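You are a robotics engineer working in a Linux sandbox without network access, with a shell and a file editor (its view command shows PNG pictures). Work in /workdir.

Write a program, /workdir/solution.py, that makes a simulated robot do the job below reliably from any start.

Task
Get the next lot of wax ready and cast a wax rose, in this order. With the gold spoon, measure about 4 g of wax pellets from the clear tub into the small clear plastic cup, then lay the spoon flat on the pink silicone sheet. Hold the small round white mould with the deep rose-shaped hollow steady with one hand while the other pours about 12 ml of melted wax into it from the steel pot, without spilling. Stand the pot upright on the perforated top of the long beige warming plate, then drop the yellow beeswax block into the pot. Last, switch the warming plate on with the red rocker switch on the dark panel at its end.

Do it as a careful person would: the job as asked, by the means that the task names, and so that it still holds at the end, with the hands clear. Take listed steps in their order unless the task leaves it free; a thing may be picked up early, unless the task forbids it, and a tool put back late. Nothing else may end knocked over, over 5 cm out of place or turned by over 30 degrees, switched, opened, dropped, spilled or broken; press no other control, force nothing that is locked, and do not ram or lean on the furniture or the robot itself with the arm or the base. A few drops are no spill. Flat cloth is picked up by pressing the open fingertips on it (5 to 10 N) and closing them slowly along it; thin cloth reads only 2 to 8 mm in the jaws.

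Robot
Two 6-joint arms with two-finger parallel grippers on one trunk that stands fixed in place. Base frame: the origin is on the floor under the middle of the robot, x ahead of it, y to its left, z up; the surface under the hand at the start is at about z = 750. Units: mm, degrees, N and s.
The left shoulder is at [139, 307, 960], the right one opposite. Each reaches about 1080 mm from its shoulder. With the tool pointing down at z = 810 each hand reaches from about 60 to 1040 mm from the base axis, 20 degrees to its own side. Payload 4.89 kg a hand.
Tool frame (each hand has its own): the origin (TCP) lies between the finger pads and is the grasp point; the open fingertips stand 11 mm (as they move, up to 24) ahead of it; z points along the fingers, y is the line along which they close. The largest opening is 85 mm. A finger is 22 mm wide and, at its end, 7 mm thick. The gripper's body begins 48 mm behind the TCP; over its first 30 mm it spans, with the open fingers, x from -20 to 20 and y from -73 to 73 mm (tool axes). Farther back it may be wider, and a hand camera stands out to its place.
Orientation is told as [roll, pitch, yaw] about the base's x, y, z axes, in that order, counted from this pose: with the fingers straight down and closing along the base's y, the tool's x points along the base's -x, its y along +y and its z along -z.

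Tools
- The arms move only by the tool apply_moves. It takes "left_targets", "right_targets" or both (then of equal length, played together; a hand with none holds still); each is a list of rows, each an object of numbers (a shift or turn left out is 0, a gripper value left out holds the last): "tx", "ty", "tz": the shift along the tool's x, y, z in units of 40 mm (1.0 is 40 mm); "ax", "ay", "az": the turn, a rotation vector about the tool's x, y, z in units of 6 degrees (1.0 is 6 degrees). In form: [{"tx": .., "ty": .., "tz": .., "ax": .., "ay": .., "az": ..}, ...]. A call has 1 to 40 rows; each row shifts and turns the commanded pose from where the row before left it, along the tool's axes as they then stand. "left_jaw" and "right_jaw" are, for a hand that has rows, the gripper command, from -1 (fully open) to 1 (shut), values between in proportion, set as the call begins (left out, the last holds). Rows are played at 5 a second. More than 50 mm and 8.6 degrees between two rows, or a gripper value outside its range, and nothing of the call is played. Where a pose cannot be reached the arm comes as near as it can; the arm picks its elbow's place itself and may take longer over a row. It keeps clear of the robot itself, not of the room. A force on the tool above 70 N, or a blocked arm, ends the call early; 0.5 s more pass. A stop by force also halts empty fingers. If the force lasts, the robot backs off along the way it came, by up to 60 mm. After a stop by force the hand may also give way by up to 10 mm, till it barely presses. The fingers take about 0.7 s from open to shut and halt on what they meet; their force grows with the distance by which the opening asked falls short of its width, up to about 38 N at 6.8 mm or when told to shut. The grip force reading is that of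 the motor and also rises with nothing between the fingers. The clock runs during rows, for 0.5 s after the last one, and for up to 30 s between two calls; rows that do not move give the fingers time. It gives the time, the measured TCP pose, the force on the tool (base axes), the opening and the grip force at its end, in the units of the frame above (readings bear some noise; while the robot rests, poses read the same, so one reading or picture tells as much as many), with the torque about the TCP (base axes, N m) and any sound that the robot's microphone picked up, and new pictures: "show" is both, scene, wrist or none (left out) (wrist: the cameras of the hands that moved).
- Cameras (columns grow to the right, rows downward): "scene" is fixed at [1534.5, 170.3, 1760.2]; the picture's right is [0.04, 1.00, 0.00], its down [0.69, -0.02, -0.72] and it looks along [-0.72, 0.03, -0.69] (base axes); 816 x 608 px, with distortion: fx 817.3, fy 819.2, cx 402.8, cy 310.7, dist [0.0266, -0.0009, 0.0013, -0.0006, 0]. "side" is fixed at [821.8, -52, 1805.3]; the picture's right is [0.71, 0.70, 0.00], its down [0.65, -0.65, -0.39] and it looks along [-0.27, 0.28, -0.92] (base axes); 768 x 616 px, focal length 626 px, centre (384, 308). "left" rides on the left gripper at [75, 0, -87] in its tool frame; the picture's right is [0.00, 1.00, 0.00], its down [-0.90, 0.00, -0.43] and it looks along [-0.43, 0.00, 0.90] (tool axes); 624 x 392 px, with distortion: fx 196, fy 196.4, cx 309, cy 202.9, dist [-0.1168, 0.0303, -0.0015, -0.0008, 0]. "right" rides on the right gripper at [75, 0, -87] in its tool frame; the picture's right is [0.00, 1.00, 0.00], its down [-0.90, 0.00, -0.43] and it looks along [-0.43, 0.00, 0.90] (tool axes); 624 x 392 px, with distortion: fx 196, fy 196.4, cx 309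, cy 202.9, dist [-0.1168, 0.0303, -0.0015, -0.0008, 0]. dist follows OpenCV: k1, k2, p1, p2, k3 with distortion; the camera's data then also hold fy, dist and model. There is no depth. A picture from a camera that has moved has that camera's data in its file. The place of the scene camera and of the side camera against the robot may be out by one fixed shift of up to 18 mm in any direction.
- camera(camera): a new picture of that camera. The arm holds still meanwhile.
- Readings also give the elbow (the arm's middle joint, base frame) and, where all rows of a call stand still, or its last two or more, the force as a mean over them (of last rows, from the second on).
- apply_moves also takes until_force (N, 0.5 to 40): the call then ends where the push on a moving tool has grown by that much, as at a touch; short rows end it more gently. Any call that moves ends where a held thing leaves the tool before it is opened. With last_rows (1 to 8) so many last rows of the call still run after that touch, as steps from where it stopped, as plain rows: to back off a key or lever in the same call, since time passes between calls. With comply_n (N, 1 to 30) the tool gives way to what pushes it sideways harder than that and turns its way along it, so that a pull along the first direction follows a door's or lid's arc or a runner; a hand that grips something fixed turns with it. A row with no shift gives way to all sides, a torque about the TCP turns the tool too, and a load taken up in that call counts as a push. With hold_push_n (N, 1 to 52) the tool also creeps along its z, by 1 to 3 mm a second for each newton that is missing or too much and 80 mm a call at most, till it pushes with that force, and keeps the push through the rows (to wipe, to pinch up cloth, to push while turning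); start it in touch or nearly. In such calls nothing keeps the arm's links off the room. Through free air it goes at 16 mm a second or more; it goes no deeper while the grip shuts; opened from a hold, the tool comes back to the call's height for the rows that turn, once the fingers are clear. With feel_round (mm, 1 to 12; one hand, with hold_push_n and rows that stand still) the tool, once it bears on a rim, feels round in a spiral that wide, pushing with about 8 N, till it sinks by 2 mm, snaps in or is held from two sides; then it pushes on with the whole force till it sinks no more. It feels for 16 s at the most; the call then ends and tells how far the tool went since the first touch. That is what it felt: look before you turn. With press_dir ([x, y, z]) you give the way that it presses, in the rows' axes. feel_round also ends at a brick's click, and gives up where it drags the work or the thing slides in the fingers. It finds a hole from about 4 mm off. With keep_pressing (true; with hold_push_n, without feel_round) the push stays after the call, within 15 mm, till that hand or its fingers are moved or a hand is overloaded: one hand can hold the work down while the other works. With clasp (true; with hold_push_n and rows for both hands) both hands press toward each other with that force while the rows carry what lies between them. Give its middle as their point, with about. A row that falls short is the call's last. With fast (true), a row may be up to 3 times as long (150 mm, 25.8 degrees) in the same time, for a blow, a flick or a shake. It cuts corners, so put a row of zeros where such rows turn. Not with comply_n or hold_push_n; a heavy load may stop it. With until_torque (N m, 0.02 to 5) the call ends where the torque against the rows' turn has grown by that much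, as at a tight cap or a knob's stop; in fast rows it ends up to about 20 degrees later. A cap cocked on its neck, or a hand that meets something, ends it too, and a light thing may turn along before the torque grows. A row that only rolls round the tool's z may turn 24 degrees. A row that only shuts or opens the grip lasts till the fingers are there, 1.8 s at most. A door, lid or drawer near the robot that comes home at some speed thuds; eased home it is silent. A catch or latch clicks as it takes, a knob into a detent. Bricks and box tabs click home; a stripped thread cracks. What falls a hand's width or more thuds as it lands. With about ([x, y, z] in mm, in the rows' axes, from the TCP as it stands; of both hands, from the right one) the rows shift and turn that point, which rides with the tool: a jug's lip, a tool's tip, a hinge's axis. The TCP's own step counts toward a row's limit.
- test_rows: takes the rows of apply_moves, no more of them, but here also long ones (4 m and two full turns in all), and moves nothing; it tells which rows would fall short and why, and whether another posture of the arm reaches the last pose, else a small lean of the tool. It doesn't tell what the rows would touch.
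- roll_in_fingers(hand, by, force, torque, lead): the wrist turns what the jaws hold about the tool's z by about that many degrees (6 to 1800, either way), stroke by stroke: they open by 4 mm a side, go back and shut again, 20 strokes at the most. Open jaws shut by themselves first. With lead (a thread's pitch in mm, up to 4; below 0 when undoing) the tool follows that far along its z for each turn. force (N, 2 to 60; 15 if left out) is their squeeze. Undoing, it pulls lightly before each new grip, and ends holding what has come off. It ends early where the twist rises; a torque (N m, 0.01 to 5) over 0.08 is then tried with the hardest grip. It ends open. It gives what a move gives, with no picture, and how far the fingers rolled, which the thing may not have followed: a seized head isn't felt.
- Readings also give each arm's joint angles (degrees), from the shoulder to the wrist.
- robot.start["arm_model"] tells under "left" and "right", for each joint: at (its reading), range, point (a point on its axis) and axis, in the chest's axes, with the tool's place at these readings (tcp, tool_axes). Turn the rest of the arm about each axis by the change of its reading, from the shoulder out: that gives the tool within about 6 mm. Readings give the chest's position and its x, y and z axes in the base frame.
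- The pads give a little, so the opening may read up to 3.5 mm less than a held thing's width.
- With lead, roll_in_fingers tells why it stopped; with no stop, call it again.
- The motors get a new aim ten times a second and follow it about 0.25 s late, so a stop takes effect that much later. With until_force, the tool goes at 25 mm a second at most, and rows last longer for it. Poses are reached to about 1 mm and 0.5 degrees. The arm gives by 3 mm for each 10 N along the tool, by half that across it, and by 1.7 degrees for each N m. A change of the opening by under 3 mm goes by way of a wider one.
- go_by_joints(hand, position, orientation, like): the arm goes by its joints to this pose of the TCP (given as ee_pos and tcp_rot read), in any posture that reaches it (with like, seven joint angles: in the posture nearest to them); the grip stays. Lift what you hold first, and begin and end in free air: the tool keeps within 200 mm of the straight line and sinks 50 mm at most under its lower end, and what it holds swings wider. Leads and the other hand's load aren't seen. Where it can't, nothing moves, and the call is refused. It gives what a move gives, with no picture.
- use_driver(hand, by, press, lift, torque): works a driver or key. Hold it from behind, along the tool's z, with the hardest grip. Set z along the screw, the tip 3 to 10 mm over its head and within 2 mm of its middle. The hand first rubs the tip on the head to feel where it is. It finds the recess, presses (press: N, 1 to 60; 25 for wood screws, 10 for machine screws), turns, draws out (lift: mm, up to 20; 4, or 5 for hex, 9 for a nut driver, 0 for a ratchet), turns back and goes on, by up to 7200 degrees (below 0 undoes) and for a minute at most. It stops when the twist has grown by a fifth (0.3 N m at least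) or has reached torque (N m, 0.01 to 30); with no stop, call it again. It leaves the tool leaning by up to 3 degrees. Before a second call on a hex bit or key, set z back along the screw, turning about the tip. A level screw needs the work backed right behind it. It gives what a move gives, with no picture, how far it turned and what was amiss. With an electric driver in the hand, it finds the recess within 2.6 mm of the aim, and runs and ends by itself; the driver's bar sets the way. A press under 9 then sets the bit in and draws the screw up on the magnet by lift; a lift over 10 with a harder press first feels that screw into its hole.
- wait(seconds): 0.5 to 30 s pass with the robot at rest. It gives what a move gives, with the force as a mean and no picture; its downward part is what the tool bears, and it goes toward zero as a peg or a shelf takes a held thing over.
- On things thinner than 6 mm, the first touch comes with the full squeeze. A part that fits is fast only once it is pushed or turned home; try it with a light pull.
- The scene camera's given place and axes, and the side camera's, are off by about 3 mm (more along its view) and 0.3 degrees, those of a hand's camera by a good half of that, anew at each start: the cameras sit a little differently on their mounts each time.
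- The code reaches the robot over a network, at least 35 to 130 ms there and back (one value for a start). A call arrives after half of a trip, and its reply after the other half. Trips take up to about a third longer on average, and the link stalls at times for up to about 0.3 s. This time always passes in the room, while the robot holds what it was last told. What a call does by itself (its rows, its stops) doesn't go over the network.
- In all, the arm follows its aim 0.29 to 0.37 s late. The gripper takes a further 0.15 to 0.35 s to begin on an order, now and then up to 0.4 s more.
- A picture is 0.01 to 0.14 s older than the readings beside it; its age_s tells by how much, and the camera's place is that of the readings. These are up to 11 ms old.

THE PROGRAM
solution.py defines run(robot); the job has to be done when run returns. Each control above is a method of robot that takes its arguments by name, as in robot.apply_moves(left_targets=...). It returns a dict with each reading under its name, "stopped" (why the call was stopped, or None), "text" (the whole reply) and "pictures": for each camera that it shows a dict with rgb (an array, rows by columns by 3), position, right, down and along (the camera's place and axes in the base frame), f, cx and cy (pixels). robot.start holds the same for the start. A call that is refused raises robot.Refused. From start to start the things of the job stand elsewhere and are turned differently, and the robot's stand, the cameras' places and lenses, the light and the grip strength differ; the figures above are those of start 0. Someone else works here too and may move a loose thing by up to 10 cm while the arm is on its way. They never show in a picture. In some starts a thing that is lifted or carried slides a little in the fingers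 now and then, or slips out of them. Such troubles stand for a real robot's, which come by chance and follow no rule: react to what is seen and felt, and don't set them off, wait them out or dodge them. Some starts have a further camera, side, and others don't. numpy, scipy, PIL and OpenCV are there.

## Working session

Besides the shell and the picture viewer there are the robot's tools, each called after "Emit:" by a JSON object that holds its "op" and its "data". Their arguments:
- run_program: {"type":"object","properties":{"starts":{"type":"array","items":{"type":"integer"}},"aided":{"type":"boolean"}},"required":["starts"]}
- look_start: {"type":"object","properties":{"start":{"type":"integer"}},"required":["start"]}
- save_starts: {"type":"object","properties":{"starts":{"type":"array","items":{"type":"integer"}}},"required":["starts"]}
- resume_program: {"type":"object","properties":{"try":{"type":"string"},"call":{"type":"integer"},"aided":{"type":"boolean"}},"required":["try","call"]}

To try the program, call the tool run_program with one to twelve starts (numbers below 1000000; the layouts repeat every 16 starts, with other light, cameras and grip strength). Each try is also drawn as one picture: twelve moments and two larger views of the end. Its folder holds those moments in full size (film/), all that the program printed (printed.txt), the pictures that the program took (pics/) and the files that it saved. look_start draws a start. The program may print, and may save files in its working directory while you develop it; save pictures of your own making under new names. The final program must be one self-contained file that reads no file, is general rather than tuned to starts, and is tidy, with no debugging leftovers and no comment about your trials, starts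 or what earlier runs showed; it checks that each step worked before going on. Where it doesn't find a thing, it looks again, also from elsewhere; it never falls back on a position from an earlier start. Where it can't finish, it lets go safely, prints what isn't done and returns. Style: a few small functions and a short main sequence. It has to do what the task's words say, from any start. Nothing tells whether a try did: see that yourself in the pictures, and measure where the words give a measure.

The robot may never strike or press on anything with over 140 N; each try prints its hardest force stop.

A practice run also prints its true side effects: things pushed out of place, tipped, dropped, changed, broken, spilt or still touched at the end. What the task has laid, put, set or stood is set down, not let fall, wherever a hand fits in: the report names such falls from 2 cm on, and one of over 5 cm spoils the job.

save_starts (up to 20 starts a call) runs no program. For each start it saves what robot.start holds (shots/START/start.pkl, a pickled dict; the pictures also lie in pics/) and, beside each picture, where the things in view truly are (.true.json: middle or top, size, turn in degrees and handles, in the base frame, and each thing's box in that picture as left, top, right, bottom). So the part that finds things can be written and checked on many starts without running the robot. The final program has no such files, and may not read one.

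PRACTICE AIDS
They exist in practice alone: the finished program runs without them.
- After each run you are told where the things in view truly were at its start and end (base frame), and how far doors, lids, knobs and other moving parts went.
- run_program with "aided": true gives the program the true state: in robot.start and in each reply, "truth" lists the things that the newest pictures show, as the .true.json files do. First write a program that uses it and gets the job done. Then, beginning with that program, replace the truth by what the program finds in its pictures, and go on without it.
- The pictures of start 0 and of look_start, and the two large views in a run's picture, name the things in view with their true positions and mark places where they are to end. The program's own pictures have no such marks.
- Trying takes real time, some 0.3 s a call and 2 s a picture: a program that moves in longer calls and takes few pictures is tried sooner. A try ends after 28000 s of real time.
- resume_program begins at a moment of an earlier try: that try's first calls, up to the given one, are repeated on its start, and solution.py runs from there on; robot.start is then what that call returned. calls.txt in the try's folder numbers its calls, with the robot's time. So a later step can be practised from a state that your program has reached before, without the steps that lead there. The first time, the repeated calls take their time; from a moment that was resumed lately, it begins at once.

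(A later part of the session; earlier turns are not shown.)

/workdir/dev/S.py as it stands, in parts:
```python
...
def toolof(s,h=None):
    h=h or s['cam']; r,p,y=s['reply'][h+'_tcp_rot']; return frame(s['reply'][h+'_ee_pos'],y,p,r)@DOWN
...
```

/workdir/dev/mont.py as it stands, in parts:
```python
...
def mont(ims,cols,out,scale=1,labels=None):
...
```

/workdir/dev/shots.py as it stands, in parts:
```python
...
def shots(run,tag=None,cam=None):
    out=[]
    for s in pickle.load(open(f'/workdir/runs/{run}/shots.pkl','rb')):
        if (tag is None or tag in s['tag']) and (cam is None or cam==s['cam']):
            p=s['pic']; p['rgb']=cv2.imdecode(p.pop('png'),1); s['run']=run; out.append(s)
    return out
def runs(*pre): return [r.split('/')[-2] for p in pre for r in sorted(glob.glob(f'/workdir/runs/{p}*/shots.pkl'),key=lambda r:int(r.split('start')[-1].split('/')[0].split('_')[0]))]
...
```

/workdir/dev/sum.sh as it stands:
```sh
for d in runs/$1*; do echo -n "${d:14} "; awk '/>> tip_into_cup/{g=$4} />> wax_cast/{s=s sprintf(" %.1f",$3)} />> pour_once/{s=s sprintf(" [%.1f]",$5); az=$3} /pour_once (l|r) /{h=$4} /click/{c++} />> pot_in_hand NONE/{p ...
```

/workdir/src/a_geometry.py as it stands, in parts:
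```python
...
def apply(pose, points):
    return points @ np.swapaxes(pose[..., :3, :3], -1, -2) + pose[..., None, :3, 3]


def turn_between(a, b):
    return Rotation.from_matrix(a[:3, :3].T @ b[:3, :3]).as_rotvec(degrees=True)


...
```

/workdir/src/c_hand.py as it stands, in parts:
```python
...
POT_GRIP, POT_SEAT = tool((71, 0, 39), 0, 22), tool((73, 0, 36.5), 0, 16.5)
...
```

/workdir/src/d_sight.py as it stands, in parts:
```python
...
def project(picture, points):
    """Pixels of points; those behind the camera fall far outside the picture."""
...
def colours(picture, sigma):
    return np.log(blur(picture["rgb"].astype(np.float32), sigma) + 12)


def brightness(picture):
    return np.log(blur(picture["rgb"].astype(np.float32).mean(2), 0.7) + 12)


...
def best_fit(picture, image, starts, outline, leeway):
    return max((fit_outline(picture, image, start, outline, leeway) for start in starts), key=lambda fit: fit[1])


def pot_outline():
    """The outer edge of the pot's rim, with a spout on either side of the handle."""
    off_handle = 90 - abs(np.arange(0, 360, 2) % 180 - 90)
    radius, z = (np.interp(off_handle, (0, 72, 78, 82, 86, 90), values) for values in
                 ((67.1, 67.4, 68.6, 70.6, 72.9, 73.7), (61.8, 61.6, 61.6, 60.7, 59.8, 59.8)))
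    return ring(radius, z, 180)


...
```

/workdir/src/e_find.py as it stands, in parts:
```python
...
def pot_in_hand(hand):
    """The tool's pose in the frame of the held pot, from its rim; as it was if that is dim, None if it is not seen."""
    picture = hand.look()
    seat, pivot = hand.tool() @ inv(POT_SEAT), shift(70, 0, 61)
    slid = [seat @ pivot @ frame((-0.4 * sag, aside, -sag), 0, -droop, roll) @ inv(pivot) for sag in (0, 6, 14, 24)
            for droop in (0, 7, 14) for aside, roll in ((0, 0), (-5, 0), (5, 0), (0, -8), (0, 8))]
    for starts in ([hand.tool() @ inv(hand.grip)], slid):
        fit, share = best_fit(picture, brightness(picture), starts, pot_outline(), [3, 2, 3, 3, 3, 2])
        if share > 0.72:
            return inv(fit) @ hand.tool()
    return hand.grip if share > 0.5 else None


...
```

Emit:
{"op": "run_program", "data": {"starts": [48,51,53,55,56,57,58,62], "aided": true}}

```text
start 48: the program ran to its end; ended at 147 s after 48 calls; force stops 0; side effects: melting pot tipped; spilled 75 ml or g; melting pot is still touched; something was spilt; picture: runs/019_start48/film.png
truly, at the start (base frame, mm): gold wax spoon middle [354.0, 311.0, 753.0], turned 86.0 degrees; tub of wax pellets middle [455.0, 546.0, 785.0], turned 37.0 degrees; small weighing cup middle [530.0, 136.0, 773.0], turned -88.0 degrees; pink silicone mould sheet middle [849.0, 475.0, 754.0], turned -89.0 degrees; steel melting pot middle [500.0, -90.0, 788.0], turned -90.0 degrees; white rose mould middle [623.0, -62.0, 768.0], turned 1.0 degrees; warming plate top top [776.0, 248.0, 859.0], turned -90.0 degrees; yellow beeswax block middle [490.0, 302.0, 758.0], turned 68.0 degrees; red warming plate switch middle [837.0, 412.0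, 781.0], turned to -10.0 degrees (shut -10.0, open 10.0); warming plate minus key middle [727.0, 407.0, 781.0], slid to -0.0 (shut 0.0, open 2.0); warming plate plus key middle [752.0, 408.0, 781.0], slid to -0.0 (shut 0.0, open 2.0); white wax petal middle [741.0, 621.0, 771.0], turned -73.0 degrees; white petal veiner middle [741.0, 621.0, 760.0], turned -73.0 degrees; orange modelling tool middle [817.0, 589.0, 760.0], turned -132.0 degrees; hot plate knob middle [785.0, 688.0, 773.0], turned to 0.0 degrees (shut 0.0, open 240.0)
truly, at the end (base frame, mm): gold wax spoon middle [354.0, 311.0, 753.0], turned 86.0 degrees; tub of wax pellets middle [455.0, 546.0, 785.0], turned 37.0 degrees; small weighing cup middle [530.0, 136.0, 773.0], turned -88.0 degrees; pink silicone mould sheet middle [849.0, 475.0, 754.0], turned -89.0 degrees; steel melting pot middle [435.0, -339.0, 1075.0], turned -50.0 degrees; white rose mould middle [625.0, -63.0, 768.0], turned 2.0 degrees; warming plate top top [776.0, 248.0, 859.0], turned -90.0 degrees; yellow beeswax block middle [490.0, 302.0, 758.0], turned 68.0 degrees; red warming plate switch middle [837.0, 412.0, 781.0], turned to -10.0 degrees (shut -10.0, open 10.0); warming plate minus key middle [727.0, 407.0, 781.0], slid to -0.0 (shut 0.0, open 2.0); warming plate plus key middle [752.0, 408.0, 781.0], slid to -0.0 (shut 0.0, open 2.0); warming plate cord middle [699.0, -240.0, 757.0]; dial middle [800.0, -390.0, 798.0], turned to 0.0 degrees (shut 0.0, open 355.0); warming plate middle [788.0, 263.0, 804.0], turned -88.0 degrees; warming plate plug middle [774.0, -558.0, 807.0], turned -90.0 degrees
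truly, parts that move: red warming plate switch turns from -10 (shut) to 10 (open) degrees: -10 at the start, -10 to -10 on the way, -10 at the end; warming plate minus key slides from 0 (shut) to 2 (open) mm: -0 at the start, -0 to -0 on the way, -0 at the end; warming plate plus key slides from 0 (shut) to 2 (open) mm: -0 at the start, -0 to -0 on the way, -0 at the end; hot plate knob turns from 0 (shut) to 240 (open) degrees: 0 at the start, 0 to 0 on the way, 0 at the end; fan button slides from 0 (shut) to 2 (open) mm: -0 at the start, -0 to -0 on the way, -0 at the end; dial turns from 0 (shut) to 355 (open) degrees: 0 at the start, 0 to 0 on the way, 0 at the end; ring clamp screw turns from 0 (shut) to 360 (open) degrees: 0 at the start, 0 to 0 on the way, 0 at the end; microscope carriage slides from 0 (shut) to 85 (open) mm: 0.1 at the start, 0.1 to 0.1 on the way, 0.1 at the end
final 52.6 seen 10.7

start 51: the program ran to its end; ended at 77 s after 22 calls; force stops 0; side effects: melting pot tipped; spilled 85 ml or g; melting pot is still touched; something was spilt; picture: runs/019_start51/film.png
truly, at the start (base frame, mm): gold wax spoon middle [386.0, 268.0, 753.0], turned 47.0 degrees; tub of wax pellets middle [433.0, 557.0, 785.0], turned -58.0 degrees; small weighing cup middle [585.0, 162.0, 773.0], turned 107.0 degrees; pink silicone mould sheet middle [849.0, 525.0, 754.0], turned -89.0 degrees; steel melting pot middle [553.0, -52.0, 788.0], turned -96.0 degrees; white rose mould middle [450.0, -280.0, 768.0], turned -143.0 degrees; warming plate top top [776.0, 298.0, 859.0], turned -90.0 degrees; yellow beeswax block middle [379.0, 80.0, 758.0], turned -103.0 degrees; warming plate cord middle [699.0, -190.0, 757.0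]
truly, at the end (base frame, mm): gold wax spoon middle [386.0, 268.0, 753.0], turned 47.0 degrees; tub of wax pellets middle [433.0, 557.0, 785.0], turned -58.0 degrees; small weighing cup middle [585.0, 162.0, 773.0], turned 107.0 degrees; pink silicone mould sheet middle [849.0, 525.0, 754.0], turned -89.0 degrees; steel melting pot middle [407.0, 56.0, 1077.0], turned -90.0 degrees; white rose mould middle [450.0, -280.0, 768.0], turned -143.0 degrees; warming plate top top [776.0, 298.0, 859.0], turned -90.0 degrees; yellow beeswax block middle [379.0, 80.0, 758.0], turned -103.0 degrees; warming plate plug middle [774.0, -508.0, 807.0], turned -90.0 degrees; dial middle [800.0, -340.0, 798.0], turned to 0.0 degrees (shut 0.0, open 355.0)
truly, parts that move: fan button slides from 0 (shut) to 2 (open) mm: -0 at the start, -0 to -0 on the way, -0 at the end; dial turns from 0 (shut) to 355 (open) degrees: 0 at the start, 0 to 0 on the way, 0 at the end; microscope carriage slides from 0 (shut) to 85 (open) mm: 0.1 at the start, 0.1 to 0.1 on the way, 0.1 at the end; sprung tweezer leaf turns from 0 (shut) to 6 (open) degrees: -0 at the start, -0 to -0 on the way, -0 at the end; fan rotor turns from 0 (shut) to 360 (open) degrees: 0 at the start, 0 to 0 on the way, 0 at the end; top drawer unit drawer slides from 0 (shut) to 535 (open) mm: 0 at the start, 0 to 0 on the way, 0 at the end; wick case lid turns from 0 (shut) to 125 (open) degrees: -0 at the start, -0 to -0 on the way, -0 at the end

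start 53: the program ran to its end; ended at 154 s after 48 calls; force stops 0; side effects: melting pot tipped; spilled 83 ml or g; melting pot is still touched; something was spilt; picture: runs/019_start53/film.png
truly, at the start (base frame, mm): gold wax spoon middle [548.0, 517.0, 753.0], turned 42.0 degrees; tub of wax pellets middle [557.0, 308.0, 785.0], turned -74.0 degrees; small weighing cup middle [508.0, 184.0, 773.0], turned -155.0 degrees; pink silicone mould sheet middle [849.0, 475.0, 754.0], turned -89.0 degrees; steel melting pot middle [500.0, -90.0, 788.0], turned -90.0 degrees; white rose mould middle [364.0, -251.0, 768.0], turned -128.0 degrees; warming plate top top [776.0, 248.0, 859.0], turned -90.0 degrees; yellow beeswax block middle [366.0, 108.0, 758.0], turned -130.0 degrees; white wax petal middle [741.0, 621.0, 771.0], turned -73.0 degrees; warming plate middle [788.0, 263.0, 804.0], turned -88.0 degrees; white petal veiner middle [741.0, 621.0, 760.0], turned -73.0 degrees
truly, at the end (base frame, mm): gold wax spoon middle [548.0, 517.0, 753.0], turned 42.0 degrees; tub of wax pellets middle [557.0, 308.0, 785.0], turned -74.0 degrees; small weighing cup middle [508.0, 184.0, 773.0], turned -155.0 degrees; pink silicone mould sheet middle [849.0, 475.0, 754.0], turned -89.0 degrees; steel melting pot middle [464.0, 411.0, 1075.0], turned 29.0 degrees; white rose mould middle [363.0, -251.0, 768.0], turned -128.0 degrees; warming plate top top [776.0, 248.0, 859.0], turned -90.0 degrees; yellow beeswax block middle [366.0, 108.0, 758.0], turned -130.0 degrees; warming plate plug middle [774.0, -558.0, 807.0], turned -90.0 degrees; dial middle [800.0, -390.0, 798.0], turned to 0.0 degrees (shut 0.0, open 355.0); warming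 plate cord middle [699.0, -240.0, 757.0]; warming plate middle [788.0, 263.0, 804.0], turned -88.0 degrees; white wax petal middle [741.0, 621.0, 771.0], turned -73.0 degrees; kitchen timer middle [800.0, -390.0, 767.0], turned -90.0 degrees
truly, parts that move: fan button slides from 0 (shut) to 2 (open) mm: -0 at the start, -0 to -0 on the way, -0 at the end; dial turns from 0 (shut) to 355 (open) degrees: 0 at the start, 0 to 0 on the way, 0 at the end; ring clamp screw turns from 0 (shut) to 360 (open) degrees: 0 at the start, 0 to 0 on the way, 0 at the end; microscope carriage slides from 0 (shut) to 85 (open) mm: 0.1 at the start, 0.1 to 0.1 on the way, 0.1 at the end; sprung tweezer leaf turns from 0 (shut) to 6 (open) degrees: -0 at the start, -0 to -0 on the way, -0 at the end; fan rotor turns from 0 (shut) to 360 (open) degrees: 0 at the start, 0 to 0 on the way, 0 at the end
final 53.1 seen 2.6

start 55: the program ran to its end; ended at 175 s after 50 calls; force stops 0; side effects: melting pot tipped; spilled 77 ml or g; melting pot is still touched; something was spilt; picture: runs/019_start55/film.png
truly, at the start (base frame, mm): gold wax spoon middle [498.0, 470.0, 753.0], turned 167.0 degrees; tub of wax pellets middle [587.0, 590.0, 785.0], turned -156.0 degrees; small weighing cup middle [616.0, 173.0, 773.0], turned 26.0 degrees; pink silicone mould sheet middle [850.0, 525.0, 754.0], turned -89.0 degrees; steel melting pot middle [459.0, 41.0, 788.0], turned 178.0 degrees; white rose mould middle [418.0, -266.0, 768.0], turned 138.0 degrees; warming plate top top [777.0, 297.0, 859.0], turned -90.0 degrees; yellow beeswax block middle [354.0, 169.0, 758.0], turned 75.0 degrees; red warming plate switch middle [837.0, 462.0, 781.0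], turned to -10.0 degrees (shut -10.0, open 10.0); warming plate minus key middle [727.0, 457.0, 781.0], slid to -0.0 (shut 0.0, open 2.0); warming plate plus key middle [752.0, 458.0, 781.0], slid to -0.0 (shut 0.0, open 2.0)
truly, at the end (base frame, mm): gold wax spoon middle [498.0, 470.0, 753.0], turned 167.0 degrees; tub of wax pellets middle [587.0, 590.0, 785.0], turned -156.0 degrees; small weighing cup middle [616.0, 173.0, 773.0], turned 26.0 degrees; pink silicone mould sheet middle [850.0, 525.0, 754.0], turned -89.0 degrees; steel melting pot middle [391.0, 31.0, 1077.0], turned 110.0 degrees; white rose mould middle [419.0, -266.0, 768.0], turned 138.0 degrees; warming plate top top [777.0, 297.0, 859.0], turned -90.0 degrees; yellow beeswax block middle [354.0, 169.0, 758.0], turned 75.0 degrees; red warming plate switch middle [837.0, 462.0, 781.0], turned to -10.0 degrees (shut -10.0, open 10.0); warming plate plug middle [773.0, -508.0, 807.0], turned -90.0 degrees; dial middle [800.0, -340.0, 798.0], turned to 0.0 degrees (shut 0.0, open 355.0)
truly, parts that move: red warming plate switch turns from -10 (shut) to 10 (open) degrees: -10 at the start, -10 to -10 on the way, -10 at the end; warming plate minus key slides from 0 (shut) to 2 (open) mm: -0 at the start, -0 to -0 on the way, -0 at the end; warming plate plus key slides from 0 (shut) to 2 (open) mm: -0 at the start, -0 to -0 on the way, -0 at the end; fan button slides from 0 (shut) to 2 (open) mm: -0 at the start, -0 to -0 on the way, -0 at the end; dial turns from 0 (shut) to 355 (open) degrees: 0 at the start, 0 to 0 on the way, 0 at the end; ring clamp screw turns from 0 (shut) to 360 (open) degrees: 0 at the start, 0 to 0 on the way, 0 at the end; microscope carriage slides from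 0 (shut) to 85 (open) mm: 0.1 at the start, 0.1 to 0.1 on the way, 0.1 at the end; sprung tweezer leaf turns from 0 (shut) to 6 (open) degrees: -0 at the start, -0 to -0 on the way, -0 at the end
final 53.1 seen 8.1

start 56: the program ran to its end; ended at 152 s after 48 calls; force stops 0; side effects: melting pot tipped; spilled 71 ml or g; melting pot is still touched; something was spilt; picture: runs/019_start56/film.png
truly, at the start (base frame, mm): gold wax spoon middle [456.0, 447.0, 753.0], turned 164.0 degrees; tub of wax pellets middle [668.0, 461.0, 785.0], turned -10.0 degrees; small weighing cup middle [500.0, 334.0, 773.0], turned -112.0 degrees; pink silicone mould sheet middle [900.0, 475.0, 754.0], turned -89.0 degrees; steel melting pot middle [550.0, -90.0, 788.0], turned -90.0 degrees; white rose mould middle [582.0, -318.0, 768.0], turned 9.0 degrees; warming plate top top [827.0, 247.0, 859.0], turned -90.0 degrees; yellow beeswax block middle [602.0, 217.0, 758.0], turned -84.0 degrees; red warming plate switch middle [887.0, 412.0, 781.0], turned to -10.0 degrees (shut -10.0, open 10.0); warming plate cord middle [749.0, -240.0, 757.0]; fan button middle [854.0, 41.0, 779.0], slid to -0.0 (shut 0.0, open 2.0)
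truly, at the end (base frame, mm): gold wax spoon middle [456.0, 447.0, 753.0], turned 164.0 degrees; tub of wax pellets middle [668.0, 461.0, 785.0], turned -10.0 degrees; small weighing cup middle [500.0, 334.0, 773.0], turned -112.0 degrees; pink silicone mould sheet middle [900.0, 475.0, 754.0], turned -89.0 degrees; steel melting pot middle [423.0, -443.0, 1073.0], turned -72.0 degrees; white rose mould middle [584.0, -320.0, 768.0], turned 10.0 degrees; warming plate top top [827.0, 247.0, 859.0], turned -90.0 degrees; yellow beeswax block middle [602.0, 217.0, 758.0], turned -84.0 degrees; red warming plate switch middle [887.0, 412.0, 781.0], turned to -10.0 degrees (shut -10.0, open 10.0)
truly, parts that move: red warming plate switch turns from -10 (shut) to 10 (open) degrees: -10 at the start, -10 to -10 on the way, -10 at the end; fan button slides from 0 (shut) to 2 (open) mm: -0 at the start, -0 to -0 on the way, -0 at the end; dial turns from 0 (shut) to 355 (open) degrees: 0 at the start, 0 to 0 on the way, 0 at the end; microscope carriage slides from 0 (shut) to 85 (open) mm: 0.1 at the start, 0.1 to 0.1 on the way, 0.1 at the end; sprung tweezer leaf turns from 0 (shut) to 6 (open) degrees: -0 at the start, -0 to -0 on the way, -0 at the end; fan rotor turns from 0 (shut) to 360 (open) degrees: 0 at the start, 0 to 0 on the way, 0 at the end; wick case lid turns from 0 (shut) to 125 (open) degrees: -0 at the start, -0 to -0 on the way, -0 at the end
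final 53.2 seen 13.6

start 57: the program ran to its end; ended at 155 s after 48 calls; force stops 0; side effects: melting pot tipped; spilled 64 ml or g; melting pot is still touched; something was spilt; picture: runs/019_start57/film.png
truly, at the start (base frame, mm): gold wax spoon middle [657.0, 249.0, 753.0], turned -50.0 degrees; tub of wax pellets middle [634.0, 517.0, 785.0], turned -137.0 degrees; small weighing cup middle [652.0, 121.0, 773.0], turned -27.0 degrees; pink silicone mould sheet middle [900.0, 475.0, 754.0], turned -89.0 degrees; steel melting pot middle [601.0, -236.0, 788.0], turned 111.0 degrees; white rose mould middle [407.0, -284.0, 768.0], turned -177.0 degrees; warming plate top top [827.0, 247.0, 859.0], turned -90.0 degrees; yellow beeswax block middle [438.0, 245.0, 758.0], turned -101.0 degrees; warming plate cord middle [749.0, -240.0, 757.0]
truly, at the end (base frame, mm): gold wax spoon middle [657.0, 249.0, 753.0], turned -50.0 degrees; tub of wax pellets middle [634.0, 517.0, 785.0], turned -137.0 degrees; small weighing cup middle [652.0, 121.0, 773.0], turned -27.0 degrees; pink silicone mould sheet middle [900.0, 475.0, 754.0], turned -89.0 degrees; steel melting pot middle [397.0, -67.0, 1075.0], turned 110.0 degrees; white rose mould middle [407.0, -284.0, 768.0], turned -177.0 degrees; warming plate top top [827.0, 247.0, 859.0], turned -90.0 degrees; yellow beeswax block middle [438.0, 245.0, 758.0], turned -101.0 degrees; warming plate plug middle [823.0, -558.0, 807.0], turned -90.0 degrees
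truly, parts that move: dial turns from 0 (shut) to 355 (open) degrees: 0 at the start, 0 to 0 on the way, 0 at the end; ring clamp screw turns from 0 (shut) to 360 (open) degrees: 0 at the start, 0 to 0 on the way, 0 at the end; microscope carriage slides from 0 (shut) to 85 (open) mm: 0.1 at the start, 0.1 to 0.1 on the way, 0.1 at the end; sprung tweezer leaf turns from 0 (shut) to 6 (open) degrees: -0 at the start, -0 to -0 on the way, -0 at the end; fan button slides from 0 (shut) to 2 (open) mm: -0 at the start, -0 to -0 on the way, -0 at the end; fan rotor turns from 0 (shut) to 360 (open) degrees: 0 at the start, 0 to 0 on the way, 0 at the end; wick case lid turns from 0 (shut) to 125 (open) degrees: -0 at the start, -0 to -0 on the way, -0 at the end; top drawer unit drawer slides from 0 (shut) to 535 (open) mm: 0 at the start, 0 to 0 on the way, 0 at the end
final 53.6 seen 19.0

start 58: the program ran to its end; ended at 162 s after 49 calls; force stops 0; side effects: melting pot tipped; spilled 73 ml or g; melting pot is still touched; something was spilt; picture: runs/019_start58/film.png
truly, at the start (base frame, mm): gold wax spoon middle [490.0, 263.0, 753.0], turned 144.0 degrees; tub of wax pellets middle [467.0, 514.0, 785.0], turned 170.0 degrees; small weighing cup middle [598.0, 424.0, 773.0], turned 154.0 degrees; pink silicone mould sheet middle [799.0, 475.0, 754.0], turned -89.0 degrees; steel melting pot middle [519.0, 25.0, 788.0], turned 94.0 degrees; white rose mould middle [434.0, -336.0, 768.0], turned -44.0 degrees; warming plate top top [726.0, 248.0, 859.0], turned -90.0 degrees; yellow beeswax block middle [326.0, -108.0, 758.0], turned 62.0 degrees; red warming plate switch middle [787.0, 412.0, 781.0], turned to -10.0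 degrees (shut -10.0, open 10.0); warming plate middle [738.0, 263.0, 804.0], turned -88.0 degrees; warming plate cord middle [649.0, -240.0, 757.0]; fan button middle [754.0, 41.0, 779.0], slid to -0.0 (shut 0.0, open 2.0)
truly, at the end (base frame, mm): gold wax spoon middle [490.0, 263.0, 753.0], turned 144.0 degrees; tub of wax pellets middle [467.0, 514.0, 785.0], turned 170.0 degrees; small weighing cup middle [598.0, 424.0, 773.0], turned 154.0 degrees; pink silicone mould sheet middle [799.0, 475.0, 754.0], turned -89.0 degrees; steel melting pot middle [419.0, -143.0, 1077.0], turned -70.0 degrees; white rose mould middle [434.0, -336.0, 768.0], turned -44.0 degrees; warming plate top top [726.0, 248.0, 859.0], turned -90.0 degrees; yellow beeswax block middle [326.0, -108.0, 758.0], turned 62.0 degrees; red warming plate switch middle [787.0, 412.0, 781.0], turned to -10.0 degrees (shut -10.0, open 10.0); warming plate cord middle [649.0, -240.0, 757.0]; warming plate middle [738.0, 263.0, 804.0], turned -88.0 degrees; white wax petal middle [691.0, 621.0, 771.0], turned -73.0 degrees; white petal veiner middle [691.0, 621.0, 760.0], turned -73.0 degrees
truly, parts that move: red warming plate switch turns from -10 (shut) to 10 (open) degrees: -10 at the start, -10 to -10 on the way, -10 at the end; fan button slides from 0 (shut) to 2 (open) mm: -0 at the start, -0 to -0 on the way, -0 at the end; fan rotor turns from 0 (shut) to 360 (open) degrees: 0 at the start, 0 to 0 on the way, 0 at the end; dial turns from 0 (shut) to 355 (open) degrees: 0 at the start, 0 to 0 on the way, 0 at the end; ring clamp screw turns from 0 (shut) to 360 (open) degrees: 0 at the start, 0 to 0 on the way, 0 at the end; microscope carriage slides from 0 (shut) to 85 (open) mm: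 0.1 at the start, 0.1 to 0.1 on the way, 0.1 at the end; sprung tweezer leaf turns from 0 (shut) to 6 (open) degrees: -0 at the start, -0 to -0 on the way, -0 at the end; top drawer unit drawer slides from 0 (shut) to 535 (open) mm: 0 at the start, 0 to 0 on the way, 0 at the end
final 53.5 seen 12.6

start 62: the program ran to its end; ended at 148 s after 48 calls; force stops 0; side effects: melting pot tipped; spilled 76 ml or g; melting pot is still touched; something was spilt; picture: runs/019_start62/film.png
truly, at the start (base frame, mm): gold wax spoon middle [447.0, 224.0, 753.0], turned 164.0 degrees; tub of wax pellets middle [473.0, 437.0, 785.0], turned -160.0 degrees; small weighing cup middle [652.0, 90.0, 773.0], turned -159.0 degrees; pink silicone mould sheet middle [900.0, 475.0, 754.0], turned -89.0 degrees; steel melting pot middle [479.0, -221.0, 788.0], turned -80.0 degrees; white rose mould middle [673.0, -76.0, 768.0], turned 9.0 degrees; warming plate top top [827.0, 247.0, 859.0], turned -90.0 degrees; yellow beeswax block middle [451.0, 90.0, 758.0], turned 68.0 degrees; red warming plate switch middle [887.0, 412.0, 781.0], turned to -10.0 degrees (shut -10.0, open 10.0); warming plate cord middle [749.0, -240.0, 757.0]; fan button middle [854.0, 41.0, 779.0], slid to -0.0 (shut 0.0, open 2.0); warming plate minus key middle [777.0, 407.0, 781.0], slid to -0.0 (shut 0.0, open 2.0); blue hand fan middle [875.0, 47.0, 768.0], turned -74.0 degrees; warming plate plus key middle [802.0, 408.0, 781.0], slid to -0.0 (shut 0.0, open 2.0); dial middle [850.0, -390.0, 798.0], turned to 0.0 degrees (shut 0.0, open 355.0); fan rotor middle [923.0, 61.0, 768.0], turned to 0.0 degrees (shut 0.0, open 360.0)
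truly, at the end (base frame, mm): gold wax spoon middle [447.0, 224.0, 753.0], turned 164.0 degrees; tub of wax pellets middle [473.0, 437.0, 785.0], turned -160.0 degrees; small weighing cup middle [652.0, 90.0, 773.0], turned -159.0 degrees; pink silicone mould sheet middle [900.0, 475.0, 754.0], turned -89.0 degrees; steel melting pot middle [438.0, -338.0, 1075.0], turned -51.0 degrees; white rose mould middle [675.0, -77.0, 768.0], turned 11.0 degrees; warming plate top top [827.0, 247.0, 859.0], turned -90.0 degrees; yellow beeswax block middle [451.0, 90.0, 758.0], turned 68.0 degrees; red warming plate switch middle [887.0, 412.0, 781.0], turned to -10.0 degrees (shut -10.0, open 10.0); warming plate minus key middle [777.0, 407.0, 781.0], slid to -0.0 (shut 0.0, open 2.0); warming plate plus key middle [802.0, 408.0, 781.0], slid to -0.0 (shut 0.0, open 2.0); warming plate cord middle [749.0, -240.0, 757.0]
truly, parts that move: red warming plate switch turns from -10 (shut) to 10 (open) degrees: -10 at the start, -10 to -10 on the way, -10 at the end; fan button slides from 0 (shut) to 2 (open) mm: -0 at the start, -0 to -0 on the way, -0 at the end; warming plate minus key slides from 0 (shut) to 2 (open) mm: -0 at the start, -0 to -0 on the way, -0 at the end; warming plate plus key slides from 0 (shut) to 2 (open) mm: -0 at the start, -0 to -0 on the way, -0 at the end; dial turns from 0 (shut) to 355 (open) degrees: 0 at the start, 0 to 0 on the way, 0 at the end; fan rotor turns from 0 (shut) to 360 (open) degrees: 0 at the start, 0 to 0 on the way, 0 at the end; ring clamp screw turns from 0 (shut) to 360 (open) degrees: 0 at the start, 0 to 0 on the way, 0 at the end; microscope carriage slides from 0 (shut) to 85 (open) mm: 0.1 at the start, 0.1 to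 0.1 on the way, 0.1 at the end
final 53.3 seen 8.8
```

```bash
cd /workdir; for d in runs/019_start{48,53,55,56,57,58,62} runs/018_start57; do echo -n "${d:5}: "; grep -E ">> (pot_in_hand|wax_cast|pour_once)" $d/log.txt | sed -E 's/>> pot_in_hand//; s/>> wax_cast ([0-9.]+).*/V=\1/; s/>> pour_once [-0-9]+ //; s/, /,/g' | tr '\n' ' '; echo; done
```

```text
019_start48:  10.67 [0.12,-2.01,0.07] V=0.0  0.63 [0.09,-1.75,0.22]  1.0 [0.28,-1.76,-0.07] 1 51.42 V=4.1  1.07 [0.14,-1.58,-0.1]  0.99 [0.47,-1.59,-0.32] 1 52.62 V=10.69 
019_start53:  10.66 [2.27,-1.8,0.37] V=0.0  4.15 [0.36,-0.87,-0.01]  4.67 [-0.21,-0.74,0.42] -1 51.89 V=0.0  4.15 [0.37,-0.74,0.07]  4.89 [-0.13,-0.59,0.6] -1 53.09 V=2.57 
019_start55:  18.0 [0.31,-0.06,-0.15] V=0.0  1.81 [0.59,0.25,-0.5]  1.65 [0.53,0.14,0.13] 1 51.92 V=0.0  2.01 [0.72,0.24,-0.46]  1.61 [0.67,0.33,-0.09] 1 53.12 V=8.13 
019_start56:  10.44 [1.47,-2.05,0.96] V=0.0  4.23 [1.04,-0.19,-0.69]  3.68 [1.64,-0.05,-0.71] 1 52.0 V=7.2  4.82 [1.33,0.08,-0.96]  4.52 [1.91,0.26,-0.97] 1 53.2 V=13.56 
019_start57:  12.5 [1.78,-0.38,1.8] V=0.0  3.74 [0.45,-1.27,0.81]  4.24 [0.37,-1.42,0.79] 1 52.37 V=16.76  4.22 [0.42,-1.1,0.71]  5.2 [0.17,-1.32,0.16] 1 53.57 V=19.0 
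019_start58:  16.45 [-0.61,0.1,0.27] V=0.0  1.23 [-1.01,0.15,0.5]  1.22 [-0.43,0.12,0.21] 1 52.3 V=7.2  0.97 [-1.11,0.08,0.25]  1.09 [-0.64,0.31,0.19] 1 53.5 V=12.6 
019_start62:  12.13 [-0.13,-0.59,0.32] V=0.0  0.81 [0.2,-0.22,0.27]  1.6 [0.59,-0.22,0.16] 1 52.06 V=4.33  1.24 [0.06,-0.02,0.14]  1.47 [0.56,-0.04,0.02] 1 53.26 V=8.77 
018_start57:  8.8 [-0.1,-2.2,0.06] V=0.0  0.71 [0.2,-2.42,0.1]  dim 1 52.78 V=7.65  0.9 [0.19,-2.27,-0.12]  dim 1 53.98 V=13.24 
```

```bash
cd /workdir; python - <<'E'
def sub(f,a,b):
    s=open(f).read(); assert s.count(a)==1,(f,a,s.count(a)); open(f,'w').write(s.replace(a,b))
sub('src/e_find.py','''    for starts in ([hand.tool() @ inv(hand.grip)], slid):
        fit, share = best_fit(picture, brightness(picture), starts, pot_outline(), [3, 2, 3, 3, 3, 2])
        if share > 0.72:
            return inv(fit) @ hand.tool()
    return hand.grip if share > 0.5 else None
''','''    fit, share = best_fit(picture, brightness(picture), [hand.tool() @ inv(hand.grip), *slid], pot_outline(), [3, 2, 3, 3, 3, 2])
    return inv(fit) @ hand.tool() if share > 0.72 else hand.grip if share > 0.5 else None
''')
E
cat > /tmp/a.py <<'E'
import sys,re,time; sys.path.insert(0,'/workdir')
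from dev.D import *
class H:
    def __init__(h,s): h.s=s; h.grip=s['grip']
    def look(h): return h.s['pic']
    def tool(h): return toolof(h.s)
for d in runs('015','019')[int(sys.argv[1])::2]:
    S=[s for s in shots(d) if 'pot_seated' in s['tag'] or 'pot_in_hand' in s['tag']][:4]; o=[]; t=time.time()
    for s in S:
        g=pot_in_hand(H(s)); o.append('None' if g is None else 'dim' if g is s['grip'] else str(turn_between(inv(POT_SEAT),inv(g))[:2]))
    if S: print(d[:3],d[-2:],*o,'%.1fs'%((time.time()-t)/len(S)))
E
python /tmp/a.py 0 > /tmp/o1 & python /tmp/a.py 1 > /tmp/o2; wait; cat /tmp/o1 /tmp/o2
```

```text
015 48 [ 0.3 -1.3] [ 0.2 -1. ] [ 0.5 -1. ] [ 0.3 -0.8] 0.9s
015 50 [ 0.  -2.2] [ 0.2 -2.1] [-0.2 -2. ] [ 0.1 -2.1] 0.7s
015 55 [0.5 0.1] [0.6 0.3] [0.2 0.4] [0.4 0.4] 0.8s
015 57 [ 0.5 -1.7] [ 0.7 -1.9] [ 0.6 -2.6] [ 1.  -1.8] 0.9s
015 59 [ 2.5 -2.2] [ 2.3 -2.3] [ 1.8 -1.8] [ 2.5 -2. ] 0.6s
015 67 [-0.2 -0.9] [ 0.1 -0.8] [ 0.1 -1.1] [ 0.  -0.4] 0.7s
019 48 [ 0.1 -2. ] [ 0.1 -1.7] [ 0.6 -1.5] [ 0.1 -1.6] 0.6s
019 53 [-0.  -0.7] [ 0.4 -0.8] [-0.6 -0.7] [ 0.3 -0.6] 0.8s
019 56 [ 0.6 -0.4] [0.7 0. ] [ 1.5 -0. ] [ 0.8 -0.1] 0.7s
019 58 [-0.6  0.1] [-1.   0.2] [-0.6  0.3] [-0.8  0.2] 0.8s
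015 49 [-0.  -0.9] [ 0.4 -0.6] dim [ 0.4 -0.7] 1.1s
015 53 [ 0.4 -3. ] [ 0.5 -3.1] [ 0.4 -3. ] [ 0.8 -2.8] 1.1s
015 56 [ 0.3 -0.2] [ 0.1 -0. ] [ 1.1 -0. ] [0.2 0.3] 1.1s
015 58 [ 0.  -2.2] [-0.3 -2. ] [-0.2 -1.8] [-0.5 -2.2] 1.1s
015 62 [-0.1 -0.3] [0.2 0. ] [ 0.6 -0.1] [0.1 0.2] 1.1s
019 51 [-0.4 -0.8] 0.8s
019 55 [ 0.3 -0.1] [0.6 0.2] [0.5 0.1] [0.7 0.2] 0.7s
019 57 [-0.1 -0.7] [ 0.6 -1.1] [ 0.4 -1.4] [ 0.4 -1.1] 0.8s
019 62 [-0.1 -0.6] [ 0.3 -0.3] [ 0.5 -0.3] [ 0.1 -0. ] 0.8s
```

```bash
cd /workdir; cat > /tmp/drops.py <<'E'
import sys,re; sys.path.insert(0,'/workdir')
from dev.D import *
ims=[];lab=[]
for d in runs(*sys.argv[1:]):
    S=[s for s in shots(d) if 'wax_cast' in s['tag']]
    if len(S)<2: continue
    S=[s for s in S if norm(s['pic']['position']-S[0]['pic']['position'])<1]
    s=S[-1]; p=s['pic']; m=s['things']['mould']; u,v=project(p,apply(m,np.array([[0,0,30.]])))[0].astype(int)
    D=(colours(p,.6)-colours(S[0]['pic'],.6))[max(v-90,0):v+60,u-100:u+100,::-1]; D-=np.median(D[:15].reshape(-1,3),0)
    ims.append(np.clip(128+D*400,0,255).astype(np.uint8)); lab.append(d[1:3]+'_'+d[9:])
mont(ims,6,'/tmp/v.png',1,lab)
E
python /tmp/drops.py 015 018 019 && echo ok
```

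```text
ok
```

View /tmp/v.png

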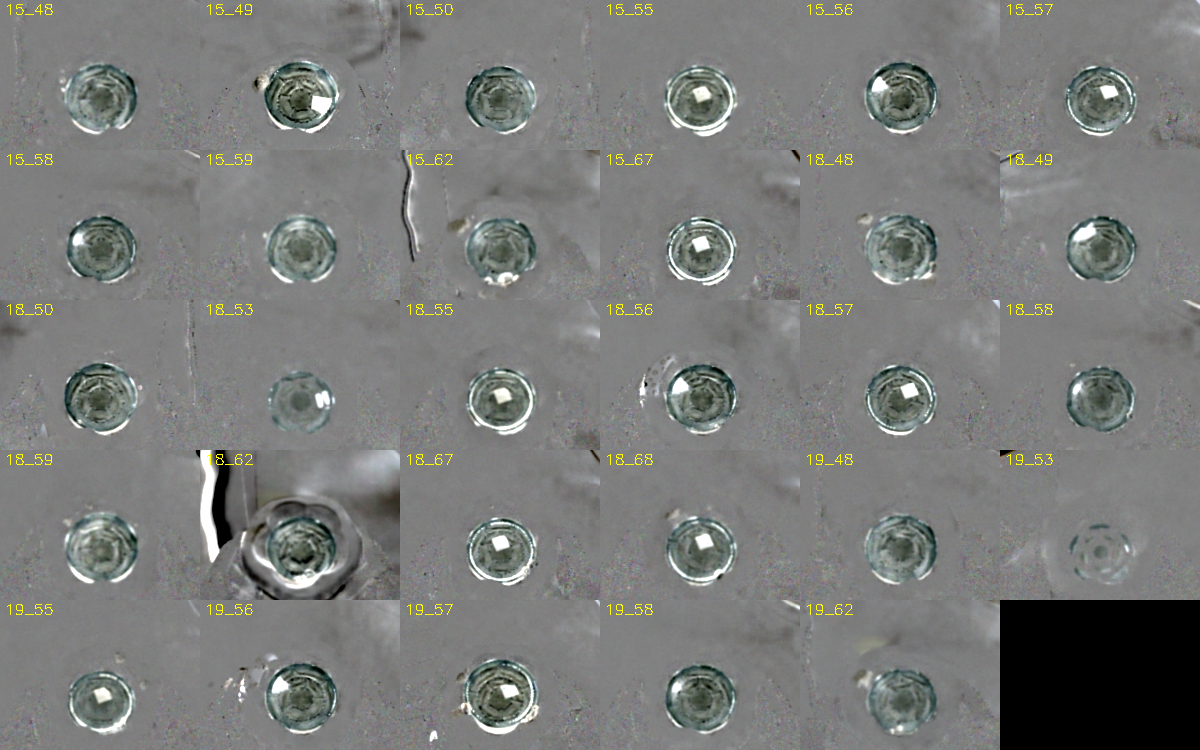

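```bash
cd /workdir; ls; ls runs | tail -30; cat mk.sh; wc -l src/*.py
```

```text
__pycache__
dev
dry.sh
mk.sh
pics
runs
shots
solution.py
src
start0
015_start57
015_start58
015_start59
015_start62
015_start67
015_start68
016_start53
017_start48
017_start53
017_start55
018_start48
018_start49
018_start50
018_start53
018_start55
018_start56
018_start57
018_start58
018_start59
018_start62
018_start67
018_start68
019_start48
019_start51
019_start53
019_start55
019_start56
019_start57
019_start58
019_start62
#!/bin/bash
cd /workdir; cat src/*.py > solution.py
if [ "$1" != final ]; then cat dev/log.py dev/trace.py "$@" >> solution.py; fi
python -m py_compile solution.py && wc -l solution.py
   89 src/a_geometry.py
  134 src/b_room.py
  109 src/c_hand.py
   94 src/d_sight.py
  213 src/e_find.py
  424 src/f_steps.py
 1063 total
```

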